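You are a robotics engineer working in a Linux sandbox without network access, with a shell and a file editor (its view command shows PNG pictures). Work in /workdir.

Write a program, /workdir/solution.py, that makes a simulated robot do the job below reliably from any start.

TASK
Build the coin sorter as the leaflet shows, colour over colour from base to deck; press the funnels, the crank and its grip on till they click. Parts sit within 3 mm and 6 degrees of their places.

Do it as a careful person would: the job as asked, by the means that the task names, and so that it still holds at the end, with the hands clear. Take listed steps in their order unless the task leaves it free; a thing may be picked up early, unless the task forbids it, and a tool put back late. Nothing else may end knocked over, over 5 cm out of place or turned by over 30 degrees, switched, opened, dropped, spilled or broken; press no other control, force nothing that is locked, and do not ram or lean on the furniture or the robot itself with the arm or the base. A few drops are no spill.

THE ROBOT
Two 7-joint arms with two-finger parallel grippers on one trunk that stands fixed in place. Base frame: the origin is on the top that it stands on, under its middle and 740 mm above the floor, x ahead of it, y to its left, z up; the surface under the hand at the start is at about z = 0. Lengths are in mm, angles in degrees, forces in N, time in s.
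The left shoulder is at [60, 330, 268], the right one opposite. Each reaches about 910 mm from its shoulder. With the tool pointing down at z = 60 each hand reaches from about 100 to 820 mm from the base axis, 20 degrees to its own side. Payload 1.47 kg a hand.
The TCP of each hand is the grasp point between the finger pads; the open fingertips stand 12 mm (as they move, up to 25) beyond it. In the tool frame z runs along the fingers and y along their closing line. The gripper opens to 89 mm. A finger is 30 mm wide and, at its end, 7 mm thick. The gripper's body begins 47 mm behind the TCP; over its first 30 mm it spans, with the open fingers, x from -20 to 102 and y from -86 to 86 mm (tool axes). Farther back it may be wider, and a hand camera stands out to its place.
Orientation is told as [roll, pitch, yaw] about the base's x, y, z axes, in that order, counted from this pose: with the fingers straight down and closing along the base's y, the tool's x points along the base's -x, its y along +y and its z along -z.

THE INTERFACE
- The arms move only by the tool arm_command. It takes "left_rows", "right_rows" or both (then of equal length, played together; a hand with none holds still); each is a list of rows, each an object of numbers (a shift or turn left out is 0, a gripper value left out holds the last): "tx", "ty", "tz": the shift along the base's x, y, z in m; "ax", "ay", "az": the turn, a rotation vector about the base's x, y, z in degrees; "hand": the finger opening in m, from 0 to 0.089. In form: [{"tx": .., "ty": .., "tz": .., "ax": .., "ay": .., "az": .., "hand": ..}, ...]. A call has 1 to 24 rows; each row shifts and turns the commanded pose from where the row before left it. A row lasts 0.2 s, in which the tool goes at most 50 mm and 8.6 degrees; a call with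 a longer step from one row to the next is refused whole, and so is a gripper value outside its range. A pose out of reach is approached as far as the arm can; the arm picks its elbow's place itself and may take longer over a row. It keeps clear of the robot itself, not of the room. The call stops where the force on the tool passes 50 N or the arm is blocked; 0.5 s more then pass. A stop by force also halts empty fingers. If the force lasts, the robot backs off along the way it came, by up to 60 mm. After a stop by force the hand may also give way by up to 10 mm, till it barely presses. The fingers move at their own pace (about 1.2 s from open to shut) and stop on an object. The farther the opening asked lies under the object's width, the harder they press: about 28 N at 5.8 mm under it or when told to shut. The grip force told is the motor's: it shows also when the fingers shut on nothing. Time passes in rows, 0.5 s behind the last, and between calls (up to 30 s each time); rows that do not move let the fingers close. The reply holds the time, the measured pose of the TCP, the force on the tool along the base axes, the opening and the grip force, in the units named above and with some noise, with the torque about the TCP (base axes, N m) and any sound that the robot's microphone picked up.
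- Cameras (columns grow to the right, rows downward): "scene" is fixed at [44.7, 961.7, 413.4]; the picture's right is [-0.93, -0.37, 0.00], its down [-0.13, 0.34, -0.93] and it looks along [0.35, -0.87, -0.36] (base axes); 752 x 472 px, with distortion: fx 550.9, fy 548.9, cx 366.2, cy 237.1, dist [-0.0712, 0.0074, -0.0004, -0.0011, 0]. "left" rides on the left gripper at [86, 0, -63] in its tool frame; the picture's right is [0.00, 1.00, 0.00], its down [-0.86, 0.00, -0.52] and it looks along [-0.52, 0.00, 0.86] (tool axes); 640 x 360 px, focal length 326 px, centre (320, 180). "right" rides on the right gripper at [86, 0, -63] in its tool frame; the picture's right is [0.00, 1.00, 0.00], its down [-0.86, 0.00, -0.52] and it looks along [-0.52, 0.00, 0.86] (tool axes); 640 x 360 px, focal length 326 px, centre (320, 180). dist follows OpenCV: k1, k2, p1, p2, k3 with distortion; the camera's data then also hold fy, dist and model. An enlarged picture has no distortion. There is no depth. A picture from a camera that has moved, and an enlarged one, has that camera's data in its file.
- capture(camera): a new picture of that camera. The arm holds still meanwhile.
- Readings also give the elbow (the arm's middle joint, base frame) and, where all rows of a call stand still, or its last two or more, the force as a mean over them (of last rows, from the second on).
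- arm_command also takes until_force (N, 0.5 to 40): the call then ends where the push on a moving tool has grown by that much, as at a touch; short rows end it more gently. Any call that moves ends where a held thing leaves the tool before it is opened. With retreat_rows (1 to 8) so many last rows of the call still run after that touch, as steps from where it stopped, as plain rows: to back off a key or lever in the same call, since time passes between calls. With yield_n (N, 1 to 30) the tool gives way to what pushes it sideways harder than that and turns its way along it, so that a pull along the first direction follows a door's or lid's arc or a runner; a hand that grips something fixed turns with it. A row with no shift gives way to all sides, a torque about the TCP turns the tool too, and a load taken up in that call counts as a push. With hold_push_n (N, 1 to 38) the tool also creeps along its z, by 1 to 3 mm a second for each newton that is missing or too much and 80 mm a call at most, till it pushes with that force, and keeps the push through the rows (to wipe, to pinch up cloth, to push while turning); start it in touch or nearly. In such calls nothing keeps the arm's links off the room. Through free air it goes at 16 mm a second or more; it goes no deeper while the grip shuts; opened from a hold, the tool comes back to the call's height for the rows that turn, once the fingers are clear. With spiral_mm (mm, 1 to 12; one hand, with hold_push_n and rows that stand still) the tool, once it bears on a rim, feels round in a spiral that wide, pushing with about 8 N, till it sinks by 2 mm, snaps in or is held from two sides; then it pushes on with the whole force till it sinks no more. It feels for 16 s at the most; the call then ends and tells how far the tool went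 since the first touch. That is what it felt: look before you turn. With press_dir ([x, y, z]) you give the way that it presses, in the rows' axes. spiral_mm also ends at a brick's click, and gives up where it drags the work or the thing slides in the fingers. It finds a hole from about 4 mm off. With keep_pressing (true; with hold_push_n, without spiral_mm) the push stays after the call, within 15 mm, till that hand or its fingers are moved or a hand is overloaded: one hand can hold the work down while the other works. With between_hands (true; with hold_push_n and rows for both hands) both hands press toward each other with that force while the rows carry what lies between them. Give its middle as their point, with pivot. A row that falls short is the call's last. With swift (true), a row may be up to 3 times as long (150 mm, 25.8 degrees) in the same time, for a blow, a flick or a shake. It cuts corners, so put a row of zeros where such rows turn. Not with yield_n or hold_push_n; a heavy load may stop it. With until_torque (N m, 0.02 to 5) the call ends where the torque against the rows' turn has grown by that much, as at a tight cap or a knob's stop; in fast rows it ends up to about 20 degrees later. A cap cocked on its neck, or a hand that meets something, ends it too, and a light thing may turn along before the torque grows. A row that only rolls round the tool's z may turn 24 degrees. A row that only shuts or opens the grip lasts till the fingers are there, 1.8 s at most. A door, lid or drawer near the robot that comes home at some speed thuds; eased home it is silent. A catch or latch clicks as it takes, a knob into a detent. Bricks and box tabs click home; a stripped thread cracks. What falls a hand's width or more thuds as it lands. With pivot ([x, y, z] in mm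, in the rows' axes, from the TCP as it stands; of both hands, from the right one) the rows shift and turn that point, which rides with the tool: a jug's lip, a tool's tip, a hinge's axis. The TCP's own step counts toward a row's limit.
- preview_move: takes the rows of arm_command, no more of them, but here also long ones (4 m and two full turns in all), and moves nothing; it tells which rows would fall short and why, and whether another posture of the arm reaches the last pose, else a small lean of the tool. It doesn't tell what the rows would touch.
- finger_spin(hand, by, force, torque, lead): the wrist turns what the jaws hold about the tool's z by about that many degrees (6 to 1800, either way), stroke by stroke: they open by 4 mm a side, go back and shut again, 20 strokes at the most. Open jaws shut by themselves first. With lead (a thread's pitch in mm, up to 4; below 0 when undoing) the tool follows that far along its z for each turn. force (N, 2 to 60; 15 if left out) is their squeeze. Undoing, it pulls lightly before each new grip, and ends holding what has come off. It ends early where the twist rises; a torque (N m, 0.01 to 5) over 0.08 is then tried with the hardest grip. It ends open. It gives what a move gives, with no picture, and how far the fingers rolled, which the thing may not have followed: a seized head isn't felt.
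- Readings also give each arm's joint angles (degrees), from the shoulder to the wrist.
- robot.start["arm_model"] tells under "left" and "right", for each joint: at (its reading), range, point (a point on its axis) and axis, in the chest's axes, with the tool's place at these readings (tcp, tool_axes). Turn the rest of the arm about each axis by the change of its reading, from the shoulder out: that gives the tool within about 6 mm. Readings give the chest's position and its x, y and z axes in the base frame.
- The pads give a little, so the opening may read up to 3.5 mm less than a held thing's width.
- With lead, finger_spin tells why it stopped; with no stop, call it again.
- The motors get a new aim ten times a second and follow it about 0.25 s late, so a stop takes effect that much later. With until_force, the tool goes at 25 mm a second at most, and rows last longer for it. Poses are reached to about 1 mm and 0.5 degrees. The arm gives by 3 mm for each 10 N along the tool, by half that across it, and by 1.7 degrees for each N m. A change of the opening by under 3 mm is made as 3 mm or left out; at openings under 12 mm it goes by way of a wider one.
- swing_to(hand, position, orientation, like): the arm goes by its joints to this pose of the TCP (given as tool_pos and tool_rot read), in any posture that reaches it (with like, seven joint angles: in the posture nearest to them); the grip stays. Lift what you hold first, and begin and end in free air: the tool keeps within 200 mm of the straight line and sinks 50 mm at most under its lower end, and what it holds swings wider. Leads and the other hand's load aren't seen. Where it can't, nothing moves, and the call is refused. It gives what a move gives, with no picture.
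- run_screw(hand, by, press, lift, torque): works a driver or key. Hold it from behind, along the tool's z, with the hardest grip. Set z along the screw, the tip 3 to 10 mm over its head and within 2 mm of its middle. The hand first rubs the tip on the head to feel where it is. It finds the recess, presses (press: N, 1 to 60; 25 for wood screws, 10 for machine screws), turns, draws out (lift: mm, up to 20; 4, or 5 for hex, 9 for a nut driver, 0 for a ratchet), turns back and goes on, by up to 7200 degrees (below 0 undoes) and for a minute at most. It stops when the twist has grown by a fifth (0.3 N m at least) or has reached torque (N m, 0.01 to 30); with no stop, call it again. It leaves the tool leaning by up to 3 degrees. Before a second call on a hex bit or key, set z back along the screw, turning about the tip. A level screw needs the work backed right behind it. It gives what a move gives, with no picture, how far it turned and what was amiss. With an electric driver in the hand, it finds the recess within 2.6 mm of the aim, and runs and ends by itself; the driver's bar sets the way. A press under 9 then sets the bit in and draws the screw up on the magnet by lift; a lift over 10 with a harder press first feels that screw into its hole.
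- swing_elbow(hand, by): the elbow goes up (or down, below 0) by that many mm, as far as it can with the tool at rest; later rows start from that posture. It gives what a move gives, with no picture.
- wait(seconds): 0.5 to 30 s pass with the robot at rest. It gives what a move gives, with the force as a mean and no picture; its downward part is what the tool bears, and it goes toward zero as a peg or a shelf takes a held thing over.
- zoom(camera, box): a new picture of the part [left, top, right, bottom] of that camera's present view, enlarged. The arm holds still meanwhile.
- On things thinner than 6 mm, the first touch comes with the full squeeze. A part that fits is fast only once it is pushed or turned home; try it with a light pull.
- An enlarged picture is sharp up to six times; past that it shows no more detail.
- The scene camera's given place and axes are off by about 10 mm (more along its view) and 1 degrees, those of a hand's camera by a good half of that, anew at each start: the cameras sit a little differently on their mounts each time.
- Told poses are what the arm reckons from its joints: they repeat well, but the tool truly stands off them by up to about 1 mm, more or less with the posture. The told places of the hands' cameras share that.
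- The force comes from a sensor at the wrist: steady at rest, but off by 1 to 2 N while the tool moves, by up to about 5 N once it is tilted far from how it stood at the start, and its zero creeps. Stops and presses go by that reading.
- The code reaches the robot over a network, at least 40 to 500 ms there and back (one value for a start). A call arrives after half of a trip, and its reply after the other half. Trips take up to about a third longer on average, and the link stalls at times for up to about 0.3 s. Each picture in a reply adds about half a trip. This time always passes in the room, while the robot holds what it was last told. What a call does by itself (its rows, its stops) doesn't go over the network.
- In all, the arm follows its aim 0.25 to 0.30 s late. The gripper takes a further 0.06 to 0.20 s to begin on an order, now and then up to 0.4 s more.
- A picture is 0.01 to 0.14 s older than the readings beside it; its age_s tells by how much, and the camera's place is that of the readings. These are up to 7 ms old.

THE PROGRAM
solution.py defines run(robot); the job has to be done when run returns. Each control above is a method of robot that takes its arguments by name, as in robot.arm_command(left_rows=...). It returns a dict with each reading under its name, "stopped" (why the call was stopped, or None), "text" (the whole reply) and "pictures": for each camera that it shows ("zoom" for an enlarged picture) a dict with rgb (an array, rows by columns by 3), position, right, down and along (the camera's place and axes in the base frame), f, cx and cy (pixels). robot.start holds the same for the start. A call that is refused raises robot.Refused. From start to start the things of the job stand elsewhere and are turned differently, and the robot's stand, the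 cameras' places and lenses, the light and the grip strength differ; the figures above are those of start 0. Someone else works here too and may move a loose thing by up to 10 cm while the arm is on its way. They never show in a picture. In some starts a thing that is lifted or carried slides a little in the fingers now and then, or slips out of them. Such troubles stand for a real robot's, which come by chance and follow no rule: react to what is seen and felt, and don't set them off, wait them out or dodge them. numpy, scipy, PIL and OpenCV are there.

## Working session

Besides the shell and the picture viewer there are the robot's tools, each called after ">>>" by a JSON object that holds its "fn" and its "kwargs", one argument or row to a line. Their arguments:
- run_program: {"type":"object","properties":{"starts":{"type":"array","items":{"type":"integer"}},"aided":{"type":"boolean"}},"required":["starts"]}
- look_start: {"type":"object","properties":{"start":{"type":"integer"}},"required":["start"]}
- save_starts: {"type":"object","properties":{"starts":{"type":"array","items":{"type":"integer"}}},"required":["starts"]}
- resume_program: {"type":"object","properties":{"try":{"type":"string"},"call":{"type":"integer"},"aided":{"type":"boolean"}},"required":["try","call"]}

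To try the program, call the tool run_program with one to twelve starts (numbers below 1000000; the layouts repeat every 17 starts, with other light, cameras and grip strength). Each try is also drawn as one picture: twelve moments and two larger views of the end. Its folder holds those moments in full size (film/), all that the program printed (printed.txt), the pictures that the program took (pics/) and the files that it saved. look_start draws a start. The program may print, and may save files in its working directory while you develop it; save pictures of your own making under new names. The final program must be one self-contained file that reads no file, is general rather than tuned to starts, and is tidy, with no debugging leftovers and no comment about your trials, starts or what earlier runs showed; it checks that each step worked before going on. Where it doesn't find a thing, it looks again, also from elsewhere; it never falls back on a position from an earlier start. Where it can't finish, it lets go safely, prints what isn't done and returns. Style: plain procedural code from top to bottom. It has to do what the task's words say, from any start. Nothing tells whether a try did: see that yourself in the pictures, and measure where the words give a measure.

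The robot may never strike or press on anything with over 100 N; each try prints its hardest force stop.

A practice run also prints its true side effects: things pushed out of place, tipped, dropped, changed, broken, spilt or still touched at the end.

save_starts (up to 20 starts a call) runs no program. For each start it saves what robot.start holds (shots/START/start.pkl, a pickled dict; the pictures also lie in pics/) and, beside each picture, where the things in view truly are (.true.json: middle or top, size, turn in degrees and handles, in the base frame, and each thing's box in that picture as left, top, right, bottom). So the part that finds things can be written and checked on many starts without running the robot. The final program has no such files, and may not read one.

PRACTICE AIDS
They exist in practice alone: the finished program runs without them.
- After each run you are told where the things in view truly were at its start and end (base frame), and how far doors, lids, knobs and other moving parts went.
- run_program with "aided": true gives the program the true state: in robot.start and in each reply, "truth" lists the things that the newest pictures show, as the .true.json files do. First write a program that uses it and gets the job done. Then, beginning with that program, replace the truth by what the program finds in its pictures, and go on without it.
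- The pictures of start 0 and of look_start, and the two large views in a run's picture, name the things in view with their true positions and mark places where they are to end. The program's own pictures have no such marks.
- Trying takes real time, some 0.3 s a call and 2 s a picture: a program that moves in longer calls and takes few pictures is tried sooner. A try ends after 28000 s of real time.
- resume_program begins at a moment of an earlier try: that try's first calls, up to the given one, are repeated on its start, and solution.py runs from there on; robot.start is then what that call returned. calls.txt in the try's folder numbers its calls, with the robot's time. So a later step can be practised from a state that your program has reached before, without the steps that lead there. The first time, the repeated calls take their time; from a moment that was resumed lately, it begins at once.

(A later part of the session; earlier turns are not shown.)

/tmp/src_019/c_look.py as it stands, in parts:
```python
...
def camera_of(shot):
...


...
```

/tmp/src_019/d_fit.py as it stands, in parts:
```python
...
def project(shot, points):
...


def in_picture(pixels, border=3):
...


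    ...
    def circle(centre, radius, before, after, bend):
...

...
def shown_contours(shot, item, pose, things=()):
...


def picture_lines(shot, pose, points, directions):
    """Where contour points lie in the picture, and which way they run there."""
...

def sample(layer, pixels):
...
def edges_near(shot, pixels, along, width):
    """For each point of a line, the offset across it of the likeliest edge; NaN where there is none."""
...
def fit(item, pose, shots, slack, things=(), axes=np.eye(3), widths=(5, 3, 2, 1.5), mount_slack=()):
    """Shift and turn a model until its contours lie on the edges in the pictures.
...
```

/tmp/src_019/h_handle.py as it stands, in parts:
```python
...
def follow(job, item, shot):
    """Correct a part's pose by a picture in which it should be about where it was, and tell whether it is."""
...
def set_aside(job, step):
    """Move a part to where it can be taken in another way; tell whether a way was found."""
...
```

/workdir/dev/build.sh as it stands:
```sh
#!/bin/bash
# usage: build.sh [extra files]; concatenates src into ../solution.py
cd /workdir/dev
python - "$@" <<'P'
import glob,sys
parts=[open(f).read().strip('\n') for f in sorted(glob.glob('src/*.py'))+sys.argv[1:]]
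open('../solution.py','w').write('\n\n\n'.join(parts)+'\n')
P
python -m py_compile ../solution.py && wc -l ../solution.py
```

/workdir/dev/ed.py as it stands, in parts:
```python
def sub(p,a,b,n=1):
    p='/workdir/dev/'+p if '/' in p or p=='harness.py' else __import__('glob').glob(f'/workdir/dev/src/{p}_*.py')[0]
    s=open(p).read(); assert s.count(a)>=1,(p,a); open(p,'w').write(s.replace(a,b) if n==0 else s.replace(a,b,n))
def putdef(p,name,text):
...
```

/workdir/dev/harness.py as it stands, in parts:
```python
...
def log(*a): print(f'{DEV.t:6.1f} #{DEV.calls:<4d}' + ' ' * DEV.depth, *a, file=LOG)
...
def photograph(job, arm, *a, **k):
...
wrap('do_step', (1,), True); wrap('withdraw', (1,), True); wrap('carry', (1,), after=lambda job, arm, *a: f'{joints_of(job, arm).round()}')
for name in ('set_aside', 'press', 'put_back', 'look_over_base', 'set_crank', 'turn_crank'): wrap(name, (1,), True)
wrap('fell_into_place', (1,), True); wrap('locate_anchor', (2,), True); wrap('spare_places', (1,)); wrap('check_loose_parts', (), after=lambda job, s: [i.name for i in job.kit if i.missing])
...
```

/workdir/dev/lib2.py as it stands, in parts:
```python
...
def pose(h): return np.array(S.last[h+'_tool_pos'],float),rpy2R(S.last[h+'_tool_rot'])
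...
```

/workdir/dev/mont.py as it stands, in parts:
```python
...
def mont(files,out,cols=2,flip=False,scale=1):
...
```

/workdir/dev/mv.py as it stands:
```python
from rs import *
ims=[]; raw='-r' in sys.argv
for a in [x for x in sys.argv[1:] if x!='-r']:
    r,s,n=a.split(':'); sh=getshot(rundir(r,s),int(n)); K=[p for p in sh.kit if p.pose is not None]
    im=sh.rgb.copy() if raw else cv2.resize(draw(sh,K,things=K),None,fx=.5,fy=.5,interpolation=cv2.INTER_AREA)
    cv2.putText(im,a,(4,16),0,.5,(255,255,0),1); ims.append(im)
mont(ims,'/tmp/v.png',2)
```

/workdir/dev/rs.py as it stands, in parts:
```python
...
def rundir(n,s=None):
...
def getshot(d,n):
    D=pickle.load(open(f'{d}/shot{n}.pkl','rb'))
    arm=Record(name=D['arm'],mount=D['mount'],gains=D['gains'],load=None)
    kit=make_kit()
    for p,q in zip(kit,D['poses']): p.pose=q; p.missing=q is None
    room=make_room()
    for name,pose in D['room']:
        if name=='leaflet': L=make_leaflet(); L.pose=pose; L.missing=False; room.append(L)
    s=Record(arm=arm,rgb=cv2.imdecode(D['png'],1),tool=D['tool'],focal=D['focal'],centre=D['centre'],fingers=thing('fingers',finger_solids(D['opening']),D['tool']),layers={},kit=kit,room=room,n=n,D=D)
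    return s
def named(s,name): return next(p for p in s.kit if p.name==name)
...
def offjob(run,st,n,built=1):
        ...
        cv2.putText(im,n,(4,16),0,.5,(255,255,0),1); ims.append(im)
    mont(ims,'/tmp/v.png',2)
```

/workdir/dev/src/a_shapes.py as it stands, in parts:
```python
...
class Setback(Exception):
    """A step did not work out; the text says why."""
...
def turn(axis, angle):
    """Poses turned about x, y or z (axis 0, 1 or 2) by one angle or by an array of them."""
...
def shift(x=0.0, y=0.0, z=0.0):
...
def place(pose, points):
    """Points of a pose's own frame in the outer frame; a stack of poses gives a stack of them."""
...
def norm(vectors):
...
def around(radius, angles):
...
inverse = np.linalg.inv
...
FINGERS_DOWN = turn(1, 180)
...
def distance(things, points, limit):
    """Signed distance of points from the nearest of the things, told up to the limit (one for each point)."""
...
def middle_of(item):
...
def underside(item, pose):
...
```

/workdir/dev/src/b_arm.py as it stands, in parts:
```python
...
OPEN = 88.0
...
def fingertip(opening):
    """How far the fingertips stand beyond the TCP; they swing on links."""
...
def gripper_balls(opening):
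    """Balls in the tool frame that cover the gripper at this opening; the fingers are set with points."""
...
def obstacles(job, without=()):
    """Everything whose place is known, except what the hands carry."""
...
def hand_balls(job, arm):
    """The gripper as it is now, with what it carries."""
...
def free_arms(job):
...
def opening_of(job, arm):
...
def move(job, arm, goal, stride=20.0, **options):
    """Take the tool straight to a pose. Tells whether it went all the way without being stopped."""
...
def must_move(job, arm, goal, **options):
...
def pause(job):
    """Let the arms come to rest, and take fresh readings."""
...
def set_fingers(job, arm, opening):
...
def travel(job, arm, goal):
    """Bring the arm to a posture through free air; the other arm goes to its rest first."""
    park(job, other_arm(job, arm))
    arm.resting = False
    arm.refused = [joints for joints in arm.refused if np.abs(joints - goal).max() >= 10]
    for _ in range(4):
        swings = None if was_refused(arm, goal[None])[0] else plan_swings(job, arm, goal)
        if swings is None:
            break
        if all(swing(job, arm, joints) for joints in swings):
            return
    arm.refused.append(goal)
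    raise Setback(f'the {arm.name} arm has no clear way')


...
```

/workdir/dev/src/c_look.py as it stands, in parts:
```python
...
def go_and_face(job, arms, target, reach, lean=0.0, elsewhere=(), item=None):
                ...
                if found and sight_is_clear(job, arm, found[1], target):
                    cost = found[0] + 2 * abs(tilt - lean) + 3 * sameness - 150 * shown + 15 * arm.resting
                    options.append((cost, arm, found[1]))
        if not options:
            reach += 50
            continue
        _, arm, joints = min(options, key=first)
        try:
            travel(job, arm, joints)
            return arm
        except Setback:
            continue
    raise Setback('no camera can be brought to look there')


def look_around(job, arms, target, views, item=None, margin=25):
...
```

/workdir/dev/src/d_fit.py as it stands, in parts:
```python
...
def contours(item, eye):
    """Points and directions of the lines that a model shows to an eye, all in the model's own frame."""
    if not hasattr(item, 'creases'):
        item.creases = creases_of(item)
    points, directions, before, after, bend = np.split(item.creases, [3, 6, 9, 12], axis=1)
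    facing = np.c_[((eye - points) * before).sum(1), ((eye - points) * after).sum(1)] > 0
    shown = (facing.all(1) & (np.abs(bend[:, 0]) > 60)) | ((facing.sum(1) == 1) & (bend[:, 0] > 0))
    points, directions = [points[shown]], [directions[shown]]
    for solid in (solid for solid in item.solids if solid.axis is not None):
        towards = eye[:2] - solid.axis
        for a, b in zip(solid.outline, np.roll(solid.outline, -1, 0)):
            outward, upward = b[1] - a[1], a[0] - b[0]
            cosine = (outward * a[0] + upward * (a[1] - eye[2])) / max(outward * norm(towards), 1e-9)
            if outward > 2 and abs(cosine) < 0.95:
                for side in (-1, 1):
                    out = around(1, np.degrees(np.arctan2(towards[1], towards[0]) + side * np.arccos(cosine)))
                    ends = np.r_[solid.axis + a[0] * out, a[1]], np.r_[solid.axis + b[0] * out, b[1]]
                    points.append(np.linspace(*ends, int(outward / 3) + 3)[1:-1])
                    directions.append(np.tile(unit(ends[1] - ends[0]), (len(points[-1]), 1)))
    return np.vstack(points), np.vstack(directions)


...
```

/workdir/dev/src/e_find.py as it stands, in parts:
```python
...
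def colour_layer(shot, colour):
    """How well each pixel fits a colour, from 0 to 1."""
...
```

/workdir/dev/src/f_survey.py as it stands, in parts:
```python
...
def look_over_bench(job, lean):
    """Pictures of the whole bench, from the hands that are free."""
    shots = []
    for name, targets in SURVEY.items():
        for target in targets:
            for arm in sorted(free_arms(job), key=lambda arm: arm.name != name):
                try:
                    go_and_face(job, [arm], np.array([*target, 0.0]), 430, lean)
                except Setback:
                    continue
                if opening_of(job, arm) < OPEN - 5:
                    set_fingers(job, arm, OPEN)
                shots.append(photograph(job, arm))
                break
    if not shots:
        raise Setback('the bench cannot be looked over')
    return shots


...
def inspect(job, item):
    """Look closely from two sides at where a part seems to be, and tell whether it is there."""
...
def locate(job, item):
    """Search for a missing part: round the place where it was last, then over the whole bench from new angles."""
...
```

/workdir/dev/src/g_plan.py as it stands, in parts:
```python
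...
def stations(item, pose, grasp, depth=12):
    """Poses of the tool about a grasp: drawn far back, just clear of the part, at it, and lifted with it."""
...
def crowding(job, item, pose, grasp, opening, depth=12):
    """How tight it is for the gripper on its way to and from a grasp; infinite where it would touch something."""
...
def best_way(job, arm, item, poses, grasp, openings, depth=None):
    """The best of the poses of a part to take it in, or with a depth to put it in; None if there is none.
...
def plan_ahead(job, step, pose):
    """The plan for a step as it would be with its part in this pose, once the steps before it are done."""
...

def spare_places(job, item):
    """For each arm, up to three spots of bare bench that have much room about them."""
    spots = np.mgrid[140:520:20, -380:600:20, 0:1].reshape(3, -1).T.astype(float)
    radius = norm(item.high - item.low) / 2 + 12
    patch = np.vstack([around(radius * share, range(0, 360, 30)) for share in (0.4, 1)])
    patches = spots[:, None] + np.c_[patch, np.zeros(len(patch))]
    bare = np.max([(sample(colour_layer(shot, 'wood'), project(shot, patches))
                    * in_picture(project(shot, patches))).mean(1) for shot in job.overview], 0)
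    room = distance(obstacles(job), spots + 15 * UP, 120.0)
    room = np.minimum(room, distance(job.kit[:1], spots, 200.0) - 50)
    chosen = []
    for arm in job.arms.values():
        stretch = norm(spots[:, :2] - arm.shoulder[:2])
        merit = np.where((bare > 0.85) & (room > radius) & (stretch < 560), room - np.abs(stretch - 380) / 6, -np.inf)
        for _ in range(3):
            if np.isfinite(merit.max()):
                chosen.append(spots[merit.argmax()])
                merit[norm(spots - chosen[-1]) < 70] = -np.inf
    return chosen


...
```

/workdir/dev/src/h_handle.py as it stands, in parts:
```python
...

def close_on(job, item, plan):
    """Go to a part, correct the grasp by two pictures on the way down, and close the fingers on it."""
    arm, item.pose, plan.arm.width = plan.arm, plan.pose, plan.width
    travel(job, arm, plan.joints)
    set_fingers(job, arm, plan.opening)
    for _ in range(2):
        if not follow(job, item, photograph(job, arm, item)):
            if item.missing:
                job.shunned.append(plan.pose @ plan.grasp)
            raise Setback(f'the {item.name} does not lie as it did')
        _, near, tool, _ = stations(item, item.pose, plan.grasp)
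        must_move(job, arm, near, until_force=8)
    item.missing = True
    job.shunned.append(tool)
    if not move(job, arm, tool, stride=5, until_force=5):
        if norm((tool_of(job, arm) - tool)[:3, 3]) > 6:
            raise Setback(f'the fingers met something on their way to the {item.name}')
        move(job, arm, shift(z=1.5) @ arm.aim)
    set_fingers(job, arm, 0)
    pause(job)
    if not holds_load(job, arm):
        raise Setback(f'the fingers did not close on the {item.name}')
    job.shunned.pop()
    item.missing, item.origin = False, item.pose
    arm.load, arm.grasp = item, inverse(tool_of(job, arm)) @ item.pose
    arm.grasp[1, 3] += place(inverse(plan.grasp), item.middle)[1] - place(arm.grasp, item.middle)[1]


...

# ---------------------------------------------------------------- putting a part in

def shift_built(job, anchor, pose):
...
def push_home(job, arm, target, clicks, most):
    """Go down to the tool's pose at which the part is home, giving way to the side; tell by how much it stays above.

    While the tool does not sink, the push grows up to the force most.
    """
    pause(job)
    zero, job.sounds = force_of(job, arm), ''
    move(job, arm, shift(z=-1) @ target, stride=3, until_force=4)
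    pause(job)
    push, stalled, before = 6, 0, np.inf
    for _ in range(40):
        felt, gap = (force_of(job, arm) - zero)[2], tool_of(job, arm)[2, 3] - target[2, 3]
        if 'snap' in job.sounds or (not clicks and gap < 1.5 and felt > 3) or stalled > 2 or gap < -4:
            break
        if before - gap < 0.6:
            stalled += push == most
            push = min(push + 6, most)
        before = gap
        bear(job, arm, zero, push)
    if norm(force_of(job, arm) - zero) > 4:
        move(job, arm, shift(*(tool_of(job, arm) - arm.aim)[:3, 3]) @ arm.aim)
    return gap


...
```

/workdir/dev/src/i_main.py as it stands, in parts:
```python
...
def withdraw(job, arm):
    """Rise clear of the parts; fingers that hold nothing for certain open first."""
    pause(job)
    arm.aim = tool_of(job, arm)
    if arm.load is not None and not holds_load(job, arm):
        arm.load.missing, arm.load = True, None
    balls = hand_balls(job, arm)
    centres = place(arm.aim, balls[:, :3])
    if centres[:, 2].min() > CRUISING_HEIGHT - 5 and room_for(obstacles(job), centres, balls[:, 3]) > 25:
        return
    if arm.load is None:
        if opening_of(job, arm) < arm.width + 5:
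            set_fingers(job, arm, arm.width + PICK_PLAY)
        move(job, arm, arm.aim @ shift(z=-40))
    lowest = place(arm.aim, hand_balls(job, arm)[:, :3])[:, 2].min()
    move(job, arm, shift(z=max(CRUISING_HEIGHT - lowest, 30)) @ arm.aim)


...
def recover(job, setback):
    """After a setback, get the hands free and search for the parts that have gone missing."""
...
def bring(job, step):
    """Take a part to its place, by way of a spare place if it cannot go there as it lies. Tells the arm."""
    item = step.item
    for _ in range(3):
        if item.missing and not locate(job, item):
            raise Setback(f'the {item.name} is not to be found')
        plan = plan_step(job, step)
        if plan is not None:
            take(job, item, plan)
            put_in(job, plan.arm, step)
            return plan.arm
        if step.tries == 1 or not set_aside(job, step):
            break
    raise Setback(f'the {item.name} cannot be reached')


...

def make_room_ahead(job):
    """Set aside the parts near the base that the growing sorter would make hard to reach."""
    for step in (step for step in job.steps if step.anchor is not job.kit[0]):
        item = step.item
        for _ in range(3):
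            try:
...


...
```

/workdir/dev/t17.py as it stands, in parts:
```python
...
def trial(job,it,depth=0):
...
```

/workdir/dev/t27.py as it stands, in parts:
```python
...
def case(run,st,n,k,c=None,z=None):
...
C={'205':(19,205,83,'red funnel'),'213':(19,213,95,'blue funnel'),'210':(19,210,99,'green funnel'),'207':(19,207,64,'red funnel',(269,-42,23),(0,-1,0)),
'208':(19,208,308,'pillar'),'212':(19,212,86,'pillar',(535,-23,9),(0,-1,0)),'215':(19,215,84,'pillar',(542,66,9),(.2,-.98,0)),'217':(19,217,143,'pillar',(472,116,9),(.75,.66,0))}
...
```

```bash
cd /workdir/runs; grep -n "shot8[5-9]\|shot9[0-1]" 019_start214/log.txt | head -3; awk '/shot85/{f=1} f{print} /shot90/{exit}' 019_start214/log.txt | cut -c1-210 | head -60; grep -i "dime funnel" 019_start214/*.txt | head -3 | cut -c1-200; ls 019_start214 | grep -v shot
```

```text
278: 907.0 #499    follow green funnel shot85 = True q0.48 <[ 190.  -110.4   16.6] z[ 69 -67  26] a135.3> 
281: 921.0 #504   follow green funnel shot86 = True q0.71 <[ 191.2 -110.6   15.5] z[ 65 -68  34] a96.5> 
282: 928.0 #507   follow green funnel shot87 = True q0.75 <[ 189.7 -111.1   15.2] z[ 68 -65  34] a97.5> 
 907.0 #499    follow green funnel shot85 = True q0.48 <[ 190.  -110.4   16.6] z[ 69 -67  26] a135.3> 
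 907.0 #499   set_aside green funnel = True  [83s]
 907.0 #499   plan_transfer green funnel = plan right c100 tool <[ 213.7 -127.8   39.7] z[-49  22 -84] a-56.2> q[ -3. -14.  22. 143.  27.  78.  57.]  
 921.0 #504   follow green funnel shot86 = True q0.71 <[ 191.2 -110.6   15.5] z[ 65 -68  34] a96.5> 
 928.0 #507   follow green funnel shot87 = True q0.75 <[ 189.7 -111.1   15.2] z[ 68 -65  34] a97.5> 
 942.9 #514   carry right = <[311.2 103.   64.9] z[  0   0 100] a-36.7> [  16.   18.   26.  114.   40.   66. -123.] 
 946.2 #517   measure_load shot88 d [-10.7  -0.2  11.4] [0.1 0.1 0.1] share 0.84 fits 12 w 43.5
 946.2 #517   measure_anchor base = True 0.78 <[285.5 135.7   0.1] z[  0   0 100] a83.3> 
 951.9 #521      bear 6: at [325.   92.4 114.9] aim [325.3  92.6 114.7] F [ 0.1 -0.1  0.4] w 43.5
 953.8 #523      bear 6: at [324.7  92.4 112.8] aim [324.9  92.9 113.3] F [ 0.   0.1 -0.1] w 43.5
 955.8 #525   push_home <[325.3  92.6 115.7] z[-57  42 -71] a143.6> = -4.14 <[324.3  93.3 111.6] z[-57  42 -71] a143.6> 
 956.8 #527   measure_load shot89 d [-0.   0.  -0.1] [-0.  -0.2 -0. ] share 0.86 fits 2 w 43.5
 960.1 #530   measure_load shot90 d [ 0.  -0.1 -0.1] [ 0.3 -0.1  0.3] share 0.84 fits 2 w 43.5
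calls.txt
film
film.png
log.txt
pics
printed.txt
solution.py
```

```bash
cd /workdir/dev; cat > t36.py <<'P'
from rs import *
d=rundir(19,214); s=getshot(d,88); s2=getshot(d,89); it=named(s,'green funnel'); it2=named(s2,'green funnel')
P0=it.pose; P1=s.tool@inverse(s2.tool)@it2.pose
print(P0[:3,3],P1[:3,3],camera_of(s)[:3,3],camera_of(s)[:3,2])
ims=[]
for P in (P0,P1):
    Q,q=fit(it,P,[s],[0.3,.4,.3,.5,.5,1.5],widths=(10,7,5,3,2,1.5)); print(q,Q[:3,3])
    im=cv2.resize(s.rgb,None,fx=3,fy=3,interpolation=cv2.INTER_CUBIC); p,dd=shown_contours(s,it,Q,[]); px,al=picture_lines(s,Q,p,dd); f=np.isfinite(edges_near(s,px,al,1.5))
    for u,g in zip(px,f): cv2.circle(im,tuple(int(v) for v in (u+.5)*3),3,(0,0,255) if g else (255,0,0),-1)
    c=(px.mean(0)*3).astype(int); ims.append(im[max(0,c[1]-270):max(0,c[1]-270)+540,c[0]-270:c[0]+270])
mont(ims,'/tmp/v.png',2)
P
OMP_NUM_THREADS=1 python t36.py
```

```text
[311.03 103.13  94.9 ] [310.49 103.27  79.29] [314.25 102.94 242.75] [-0.18  0.15 -0.97]
0.7181331190202753 [311.01 103.24  95.78]
0.8434366937434747 [310.42 103.29  79.32]
```

View /tmp/v.png

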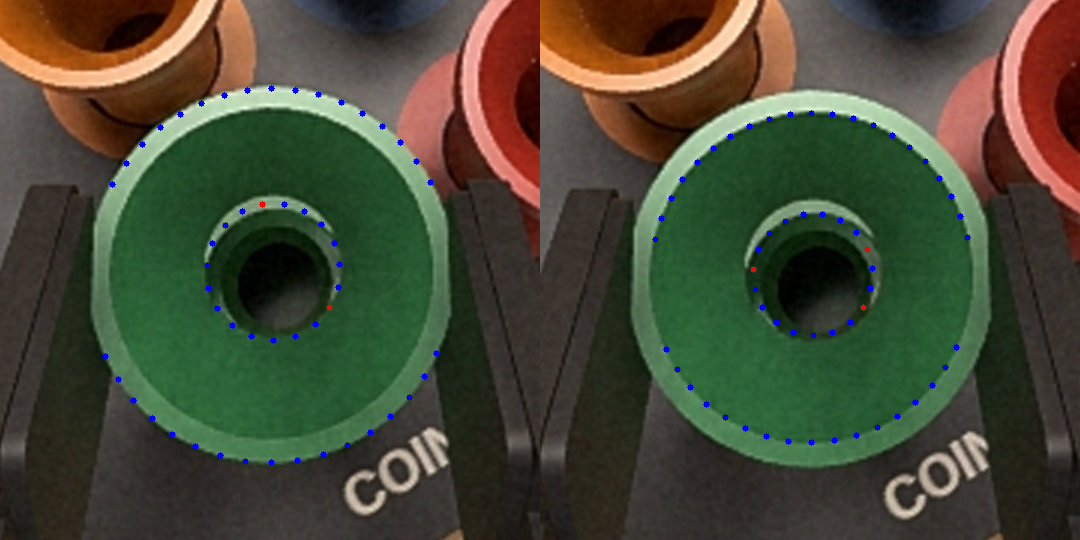

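```bash
cd /workdir/dev; python - <<'P'
from ed import *
sub('d',"np.abs(bend[:, 0]) > 60","np.abs(bend[:, 0]) > 55")
sub('h',"""        if 'snap' in job.sounds or (not clicks and gap < 1.5 and felt > 3) or stalled > 2 or gap < -4:
            break""","""        if 'snap' in job.sounds or (not clicks and gap < 1.5 and felt > 3) or stalled > 2 or gap < deepest:
            break""")
sub('h',"""    push, stalled, before = 6, 0, np.inf
""","""    push, stalled, before, deepest = 6, 0, np.inf, -16 if clicks else -4
""")
P
OMP_NUM_THREADS=1 python t36.py; grep -n "grip" ../runs/019_start218/log.txt | grep -v "find grip" | cut -c1-170 | head -24; cat ../runs/019_start218/printed.txt | tail -3 | cut -c1-200
```

```text
[311.03 103.13  94.9 ] [310.49 103.27  79.29] [314.25 102.94 242.75] [-0.18  0.15 -0.97]
0.8150543677258351 [311.02 103.22  95.52]
0.5085313520020753 [310.42 103.29  79.33]
1:   0.0 #0    drops 218 ('pillar', 'deck', 'hopper ring', 'star wheel', 'crank', 'grip')
27: 208.8 #102  inspect grip = True shot30 q0.59 <[490.  325.2   7.8] z[  0   0 100] a-21.9> 
29: 208.8 #102  plan_transfer grip = plan left c40 tool <[490.  325.1  40.8] z[   0    0 -100] a-36.9> q[ -1.  -2.   2. 132.  -0.  51. -36.]  
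366:1339.9 #772  > do_step grip
367:1339.9 #772   plan_transfer grip = plan left c38 tool <[490.  325.1  40.8] z[   0    0 -100] a-51.9> q[ -1.  -2.   2. 132.  -0.  51. -51.]  
368:1345.8 #776   follow grip shot124 = True q0.88 <[490.8 324.3  10.3] z[  0   0 100] a128.1> 
369:1351.7 #779   follow grip shot125 = True q0.80 <[490.8 324.2   9.6] z[  0   0 100] a128.1> 
370:1366.6 #787    INJECTED DROP grip <[438.2  84.1 205. ] z[  0   0 100] a100.7>
371:1370.2 #789   carry left !! (test drop of the grip)
372:1370.2 #789  do_step grip !! (test drop of the grip)
374:1371.4 #790  > fell_into_place grip
376:1382.2 #796   sits_right grip (shot126,shot127) = False q0.10 off [ 3.  -4.5 -0.9] (5.50,0.00) 
377:1382.2 #796  fell_into_place grip = False  
378:1382.2 #796  > locate grip
379:1392.6 #802   check_loose_parts  = None ['grip'] 
383:1411.8 #808   inspect grip = False shot131 q0.09 <[528.3  70.1 116.5] z[-99 -16   0] a9.4> 
387:1427.6 #814   inspect grip = False shot133 q0.13 <[508.9 178.4 124.6] z[-98 -18   0] a10.6> 
391:1445.7 #820   inspect grip = False shot135 q0.29 <[382.1  59.4 120.7] z[ 22 -98   0] a-77.4> 
392:1489.6 #848   check_loose_parts  = None ['grip'] 
396:1522.3 #854   inspect grip = False shot145 q0.29 <[199.9 567.9  10.5] z[100   1   2] a-179.6> 
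400:1556.5 #860   inspect grip = False shot147 q0.33 <[371.7 117.9 129.4] z[-98 -22   0] a12.7> 
404:1621.2 #886   check_loose_parts  = None ['grip'] 
408:1652.2 #893   inspect grip = False shot157 q0.28 <[511.4 274.7  11.4] z[  2 100  -4] a89.1> 
412:1689.2 #900   inspect grip = False shot159 q0.00 <[570.3 643.7  17.9] z[-82  57   0] a145.1> 
Setback: the grip is not to be found.
Stopped: the grip could not be put in.
Not done: the grip is not in place.
```

```bash
cd /workdir/dev; OMP_NUM_THREADS=1 python mv.py 19:218:126 19:218:128 19:218:129 19:218:134 -r; grep -n "measure_anchor deck" ../runs/019_start218/log.txt | tail -1 | cut -c1-140
```

```text
350:1285.0 #735   measure_anchor deck = True 0.73 <[430.3 127.  107.8] z[  0   0 100] a-79.3> 
```

View /tmp/v.png

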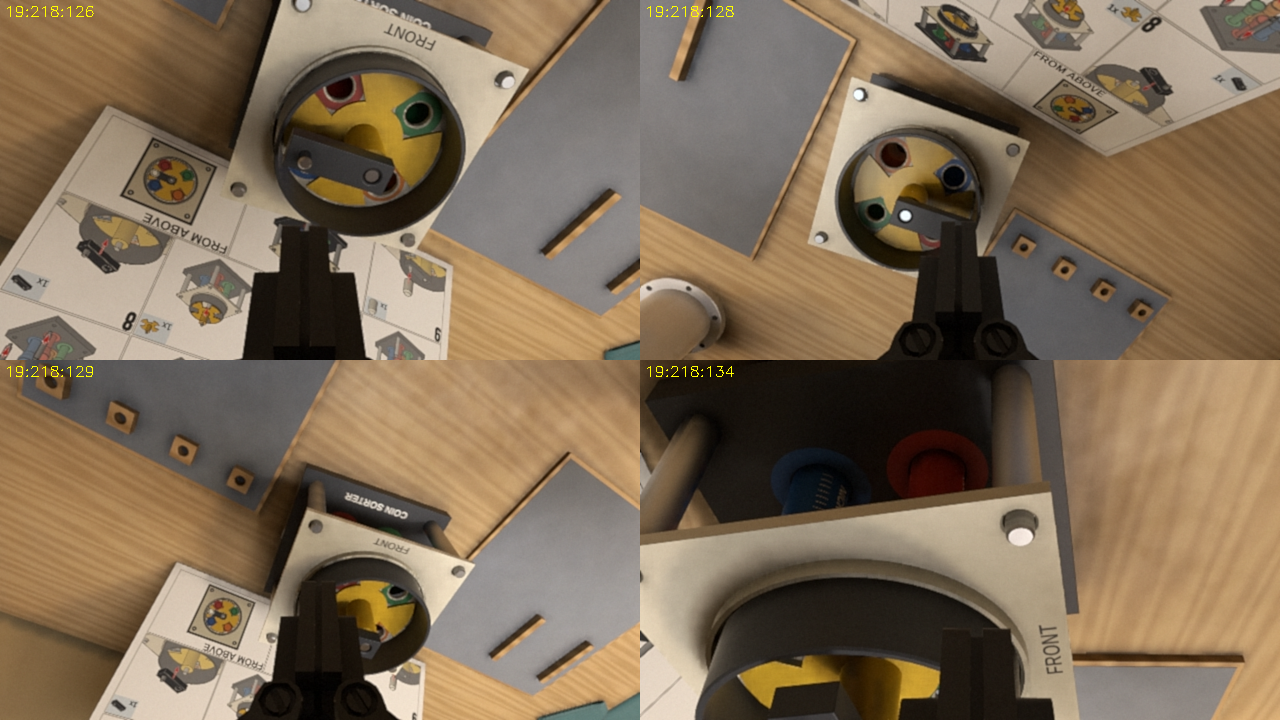

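```bash
cd /workdir/dev; python - <<'P'
from ed import *
sub('c',"""                balls = hand_balls(job, arm)
""","""                balls = gripper_balls(OPEN) if arm.load is None else hand_balls(job, arm)
""")
sub('c',"""            travel(job, arm, joints)
            return arm
        except Setback:
            continue
""","""            travel(job, arm, joints)
        except Setback:
            continue
        if arm.load is None and opening_of(job, arm) < OPEN - 5:
            set_fingers(job, arm, OPEN)
        return arm
""")
sub('f',"""                if opening_of(job, arm) < OPEN - 5:
                    set_fingers(job, arm, OPEN)
""","")
sub('g','''def spare_places(job, item):
    """For each arm, up to three spots of bare bench that have much room about them."""
    spots = np.mgrid[140:520:20, -380:600:20, 0:1].reshape(3, -1).T.astype(float)
    radius = norm(item.high - item.low) / 2 + 12
    patch = np.vstack([around(radius * share, range(0, 360, 30)) for share in (0.4, 1)])
    patches = spots[:, None] + np.c_[patch, np.zeros(len(patch))]
    bare = np.max([(sample(colour_layer(shot, 'wood'), project(shot, patches))
                    * in_picture(project(shot, patches))).mean(1) for shot in job.overview], 0)
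''','''def bare_share(job, spots, radius):
    """How much of the ground about each spot the first pictures show as bare bench, from 0 to 1."""
    patch = np.vstack([around(radius * share, range(0, 360, 30)) for share in (0.4, 1)])
    patches = spots[:, None] + np.c_[patch, np.zeros(len(patch))]
    return np.max([(sample(colour_layer(shot, 'wood'), project(shot, patches))
                    * in_picture(project(shot, patches))).mean(1) for shot in job.overview], 0)


def spare_places(job, item):
    """For each arm, up to three spots of bare bench that have much room about them."""
    spots = np.mgrid[140:520:20, -380:600:20, 0:1].reshape(3, -1).T.astype(float)
    radius = norm(item.high - item.low) / 2 + 12
    bare = bare_share(job, spots, radius)
''')
s=open('src/g_plan.py').read()
s+='''

def plan_nudge(job, item):
    """A way to set the shut fingertips on a part's top, with the stroke that draws it into the open; or None."""
    def tightness(stroke):
        return np.exp(-distance(obstacles(job, [item]), skin + stroke, 60.0) / 12).mean()

    skin, ways = place(item.pose, item.skin), []
    top = skin[skin[:, 2] > skin[:, 2].max() - 1].mean(0)
    for heading in range(0, 360, 30):
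        direction = np.r_[around(1, heading), 0]
        gain = 1 - max(tightness(12 * direction), tightness(25 * direction)) / tightness(0)
        for lead, yaw in ((lead, yaw) for lead in (0, 4, 8) for yaw in (heading, heading + 180) if gain > 0.2):
            tool = shift(*(top + lead * direction)) @ turn(2, yaw) @ FINGERS_DOWN @ shift(z=-fingertip(0))
            grasp, stroke = inverse(item.pose) @ tool, 2 * (13 - lead) * direction
            if np.isfinite(crowding(job, item, shift(*stroke) @ item.pose, grasp, 0)):
                for way in filter(None, (best_way(job, arm, item, [item.pose], grasp, [0]) for arm in free_arms(job))):
                    way.cost, way.stroke = way.cost + 8 * lead - 400 * gain, stroke
                    ways.append(way)
    return min(ways, key=cost_of, default=None)
'''
open('src/g_plan.py','w').write(s)
sub('h','''def close_on(job, item, plan):
    """Go to a part, correct the grasp by two pictures on the way down, and close the fingers on it."""
    arm, item.pose, plan.arm.width = plan.arm, plan.pose, plan.width
    travel(job, arm, plan.joints)
    set_fingers(job, arm, plan.opening)
    for _ in range(2):
        if not follow(job, item, photograph(job, arm, item)):
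            if item.missing:
                job.shunned.append(plan.pose @ plan.grasp)
            raise Setback(f'the {item.name} does not lie as it did')
        _, near, tool, _ = stations(item, item.pose, plan.grasp)
        must_move(job, arm, near, until_force=8)
    item.missing = True
''','''def approach(job, item, plan):
    """Go to just clear of a part, correcting its pose by two pictures on the way down; tells the tool's pose at it."""
    arm, item.pose = plan.arm, plan.pose
    travel(job, arm, plan.joints)
    set_fingers(job, arm, plan.opening)
    for _ in range(2):
        if not follow(job, item, photograph(job, arm, item)):
            if item.missing:
                job.shunned.append(plan.pose @ plan.grasp)
            raise Setback(f'the {item.name} does not lie as it did')
        _, near, tool, _ = stations(item, item.pose, plan.grasp)
        must_move(job, arm, near, until_force=8)
    return tool


def close_on(job, item, plan):
    """Go to a part and close the fingers on it."""
    arm, plan.arm.width = plan.arm, plan.width
    tool = approach(job, item, plan)
    item.missing = True
''')
sub('h','''# ---------------------------------------------------------------- putting a part in
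''','''def nudge(job, item):
    """Draw a part that cannot be taken a little way into the open; tell whether a way was found."""
    plan = plan_nudge(job, item)
    if plan is not None:
        arm, plan.opening = plan.arm, 40
        tool = approach(job, item, plan)
        set_fingers(job, arm, 0)
        move(job, arm, shift(z=-3) @ tool, stride=1, until_force=3)
        pause(job)
        move(job, arm, shift(*plan.stroke) @ arm.aim, stride=2, until_force=8)
        must_move(job, arm, shift(z=80) @ arm.aim, stride=8)
        item.pose = shift(*plan.stroke * 0.6) @ item.pose
        inspect(job, item)
    return plan is not None


# ---------------------------------------------------------------- putting a part in
''')
sub('i','''    for _ in range(3):
        if item.missing and not locate(job, item):''','''    for _ in range(4):
        if item.missing and not locate(job, item):''')
sub('i',"not set_aside(job, step):\n            break","not (set_aside(job, step) or nudge(job, item)):\n            break")
putdef('i','make_room_ahead','''
def is_ill_placed(job, step):
    """Whether a part might roll off a tray's edge, or the growing sorter would make it hard to reach."""
    item, middle = step.item, middle_of(step.item)
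    if abs(item.pose[2, 2]) < 0.5 and underside(item, item.pose) > 4 and bare_share(job, middle[None] * (1, 1, 0), 25) > 0.2:
        return True
    if distance(job.kit[:1], middle, 150.0) < 150:
        plan = plan_ahead(job, step, item.pose)
        return plan is None or plan.cost > 170
    return False


def make_room_ahead(job):
    """Set aside the ill placed ones of the parts that come last."""
    for step in (step for step in job.steps if step.anchor is not job.kit[0]):
        for _ in range(3):
            try:
                if not step.item.missing and is_ill_placed(job, step):
                    set_aside(job, step)
                break
            except Setback as setback:
                recover(job, setback)
''')
sub('harness.py',"for name in ('set_aside',","for name in ('nudge', 'set_aside',")
P
sed -i "s/load=None)$/load=None,refused=[])/" rs.py
cat > t37.py <<'P'
from t27 import *
for a in ('212','215'):
    job,it=case(*C[a])
    for k in range(4):
        t=time.time(); w=plan_nudge(job,it); print(w and (round(w.cost),w.arm.name,w.stroke.round(),(w.pose@w.grasp)[:3,3].round()),f'{time.time()-t:.0f}s',flush=True)
        if not w: break
        it.pose=shift(*w.stroke/2)@it.pose
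        if trial(job,it): break
P
OMP_NUM_THREADS=1 python t37.py &
cat > t38.py <<'P'
from rs import *
import glob,re
for d in sorted(glob.glob('/workdir/runs/01[789]_*')):
    l=[x for x in open(d+'/log.txt') if 'inspect grip' in x]
    if not l: continue
    run,st=map(int,re.search(r'(\d+)_start(\d+)',d).groups()); n=int(re.search(r'shot(\d+)',l[0])[1])
    try: job=offjob(run,st,n+1)
    except Exception as e: print(st,e); continue
    it=job.kit[-1]
    if it.pose is not None: m=middle_of(it); print(st%17,st,m.round(),round(it.pose[2,2],1),round(underside(it,it.pose),1),[round(float(bare_share(job,m[None]*(1,1,0),r)[0]),2) for r in (25,35)],flush=True)
P
OMP_NUM_THREADS=1 python t38.py | sort -n; wait
```

```text
== 212
(-220, 'right', array([-26.,   0.,   0.]), array([535., -23.,  42.])) 1s
 pillar [522. -23.   9.] [ 0. -1.  0.] direct (128, 'right', array([ 0. ,  0.5, -0.9]), np.float64(18.0), 'cam', array([ 34.,   0., 193.])) 3s
== 215
(-216, 'left', array([-26.,   0.,   0.]), array([542.,  66.,  42.])) 1s
 pillar [529.  66.   9.] [ 0.2 -1.   0. ] direct (132, 'left', array([ 0.1, -0.7, -0.7]), np.float64(18.0), 'cam', array([-127.,    0.,   74.])) 2s
0 102 [491.  42.  11.] 0.0 -0.0 [0.64, 0.74]
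0 102 [491.  42.  11.] 0.0 0.3 [0.64, 0.71]
0 204 [493.  40.  11.] 0.0 0.3 [0.65, 0.69]
1 103 [510. 123.  11.] 0.0 0.7 [0.59, 0.75]
1 205 [509. 123.  11.] 0.0 0.4 [0.62, 0.76]
3 105 [456. 102.  11.] 0.0 -0.0 [0.63, 0.83]
3 207 [456. 103.  11.] 0.0 -0.0 [0.58, 0.87]
4 106 [512. 222.  11.] 0.0 0.7 [0.61, 0.75]
4 208 [511. 222.  11.] 0.0 -0.0 [0.62, 0.76]
5 107 [514. 257.  18.] 0.0 7.5 [0.29, 0.38]
5 107 [514. 257.  18.] 0.0 7.6 [0.32, 0.44]
5 209 [514. 258.  18.] 0.0 7.7 [0.26, 0.32]
6 108 [504. 196.  11.] 0.0 -0.0 [0.66, 0.84]
7 109 [522. 231.  18.] 0.0 7.8 [0.28, 0.3]
8 110 [518. 247.  15.] -1.0 -0.0 [0.75, 0.79]
8 212 [517. 248.  16.] -1.0 1.7 [0.8, 0.78]
9 111 [522. 176.  11.] 0.0 -0.0 [0.65, 0.81]
9 111 [523. 177.  11.] 0.0 -0.0 [0.66, 0.76]
9 213 [524. 176.  10.] 0.0 -0.2 [0.6, 0.79]
10 214 [496. 143.  11.] -0.0 -0.0 [0.55, 0.74]
11 113 [513. 129.  11.] -0.0 -0.0 [0.62, 0.7]
11 215 [514. 130.  11.] -0.0 0.1 [0.61, 0.69]
12 114 [499. 360.  18.] -0.0 7.8 [0.26, 0.21]
13 115 [462.  -6.  11.] -0.0 0.4 [0.5, 0.72]
13 217 [463.  -6.  11.] 0.0 0.4 [0.66, 0.72]
14 116 [492. 325.  24.] 1.0 9.2 [0.01, 0.13]
14 218 [490. 325.  22.] 1.0 7.8 [0.0, 0.08]
15 117 [516. 351.  18.] -0.0 7.8 [0.23, 0.31]
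16 118 [513. 307.  18.] 0.0 7.8 [0.29, 0.39]
109 [Errno 2] No such file or directory: '/workdir/runs/017_start109/shot45.pkl'
113 'left'
```

```bash
cd /workdir/dev; python - <<'P'
from ed import *
sub('i','''    """Whether a part might roll off a tray's edge, or the growing sorter would make it hard to reach."""
    item, middle = step.item, middle_of(step.item)
    if abs(item.pose[2, 2]) < 0.5 and underside(item, item.pose) > 4 and bare_share(job, middle[None] * (1, 1, 0), 25) > 0.2:
        return True
    if distance(job.kit[:1], middle, 150.0) < 150:''','''    """Whether a part might roll off its tray, or the growing sorter would make it hard to reach."""
    item = step.item
    if abs(item.pose[2, 2]) < 0.5 and underside(item, item.pose) > 4:
        return True
    if distance(job.kit[:1], middle_of(item), 150.0) < 150:''')
P
./build.sh harness.py; rm -rf /tmp/src_027; cp -r src /tmp/src_027
```

```text
2263 ../solution.py
```

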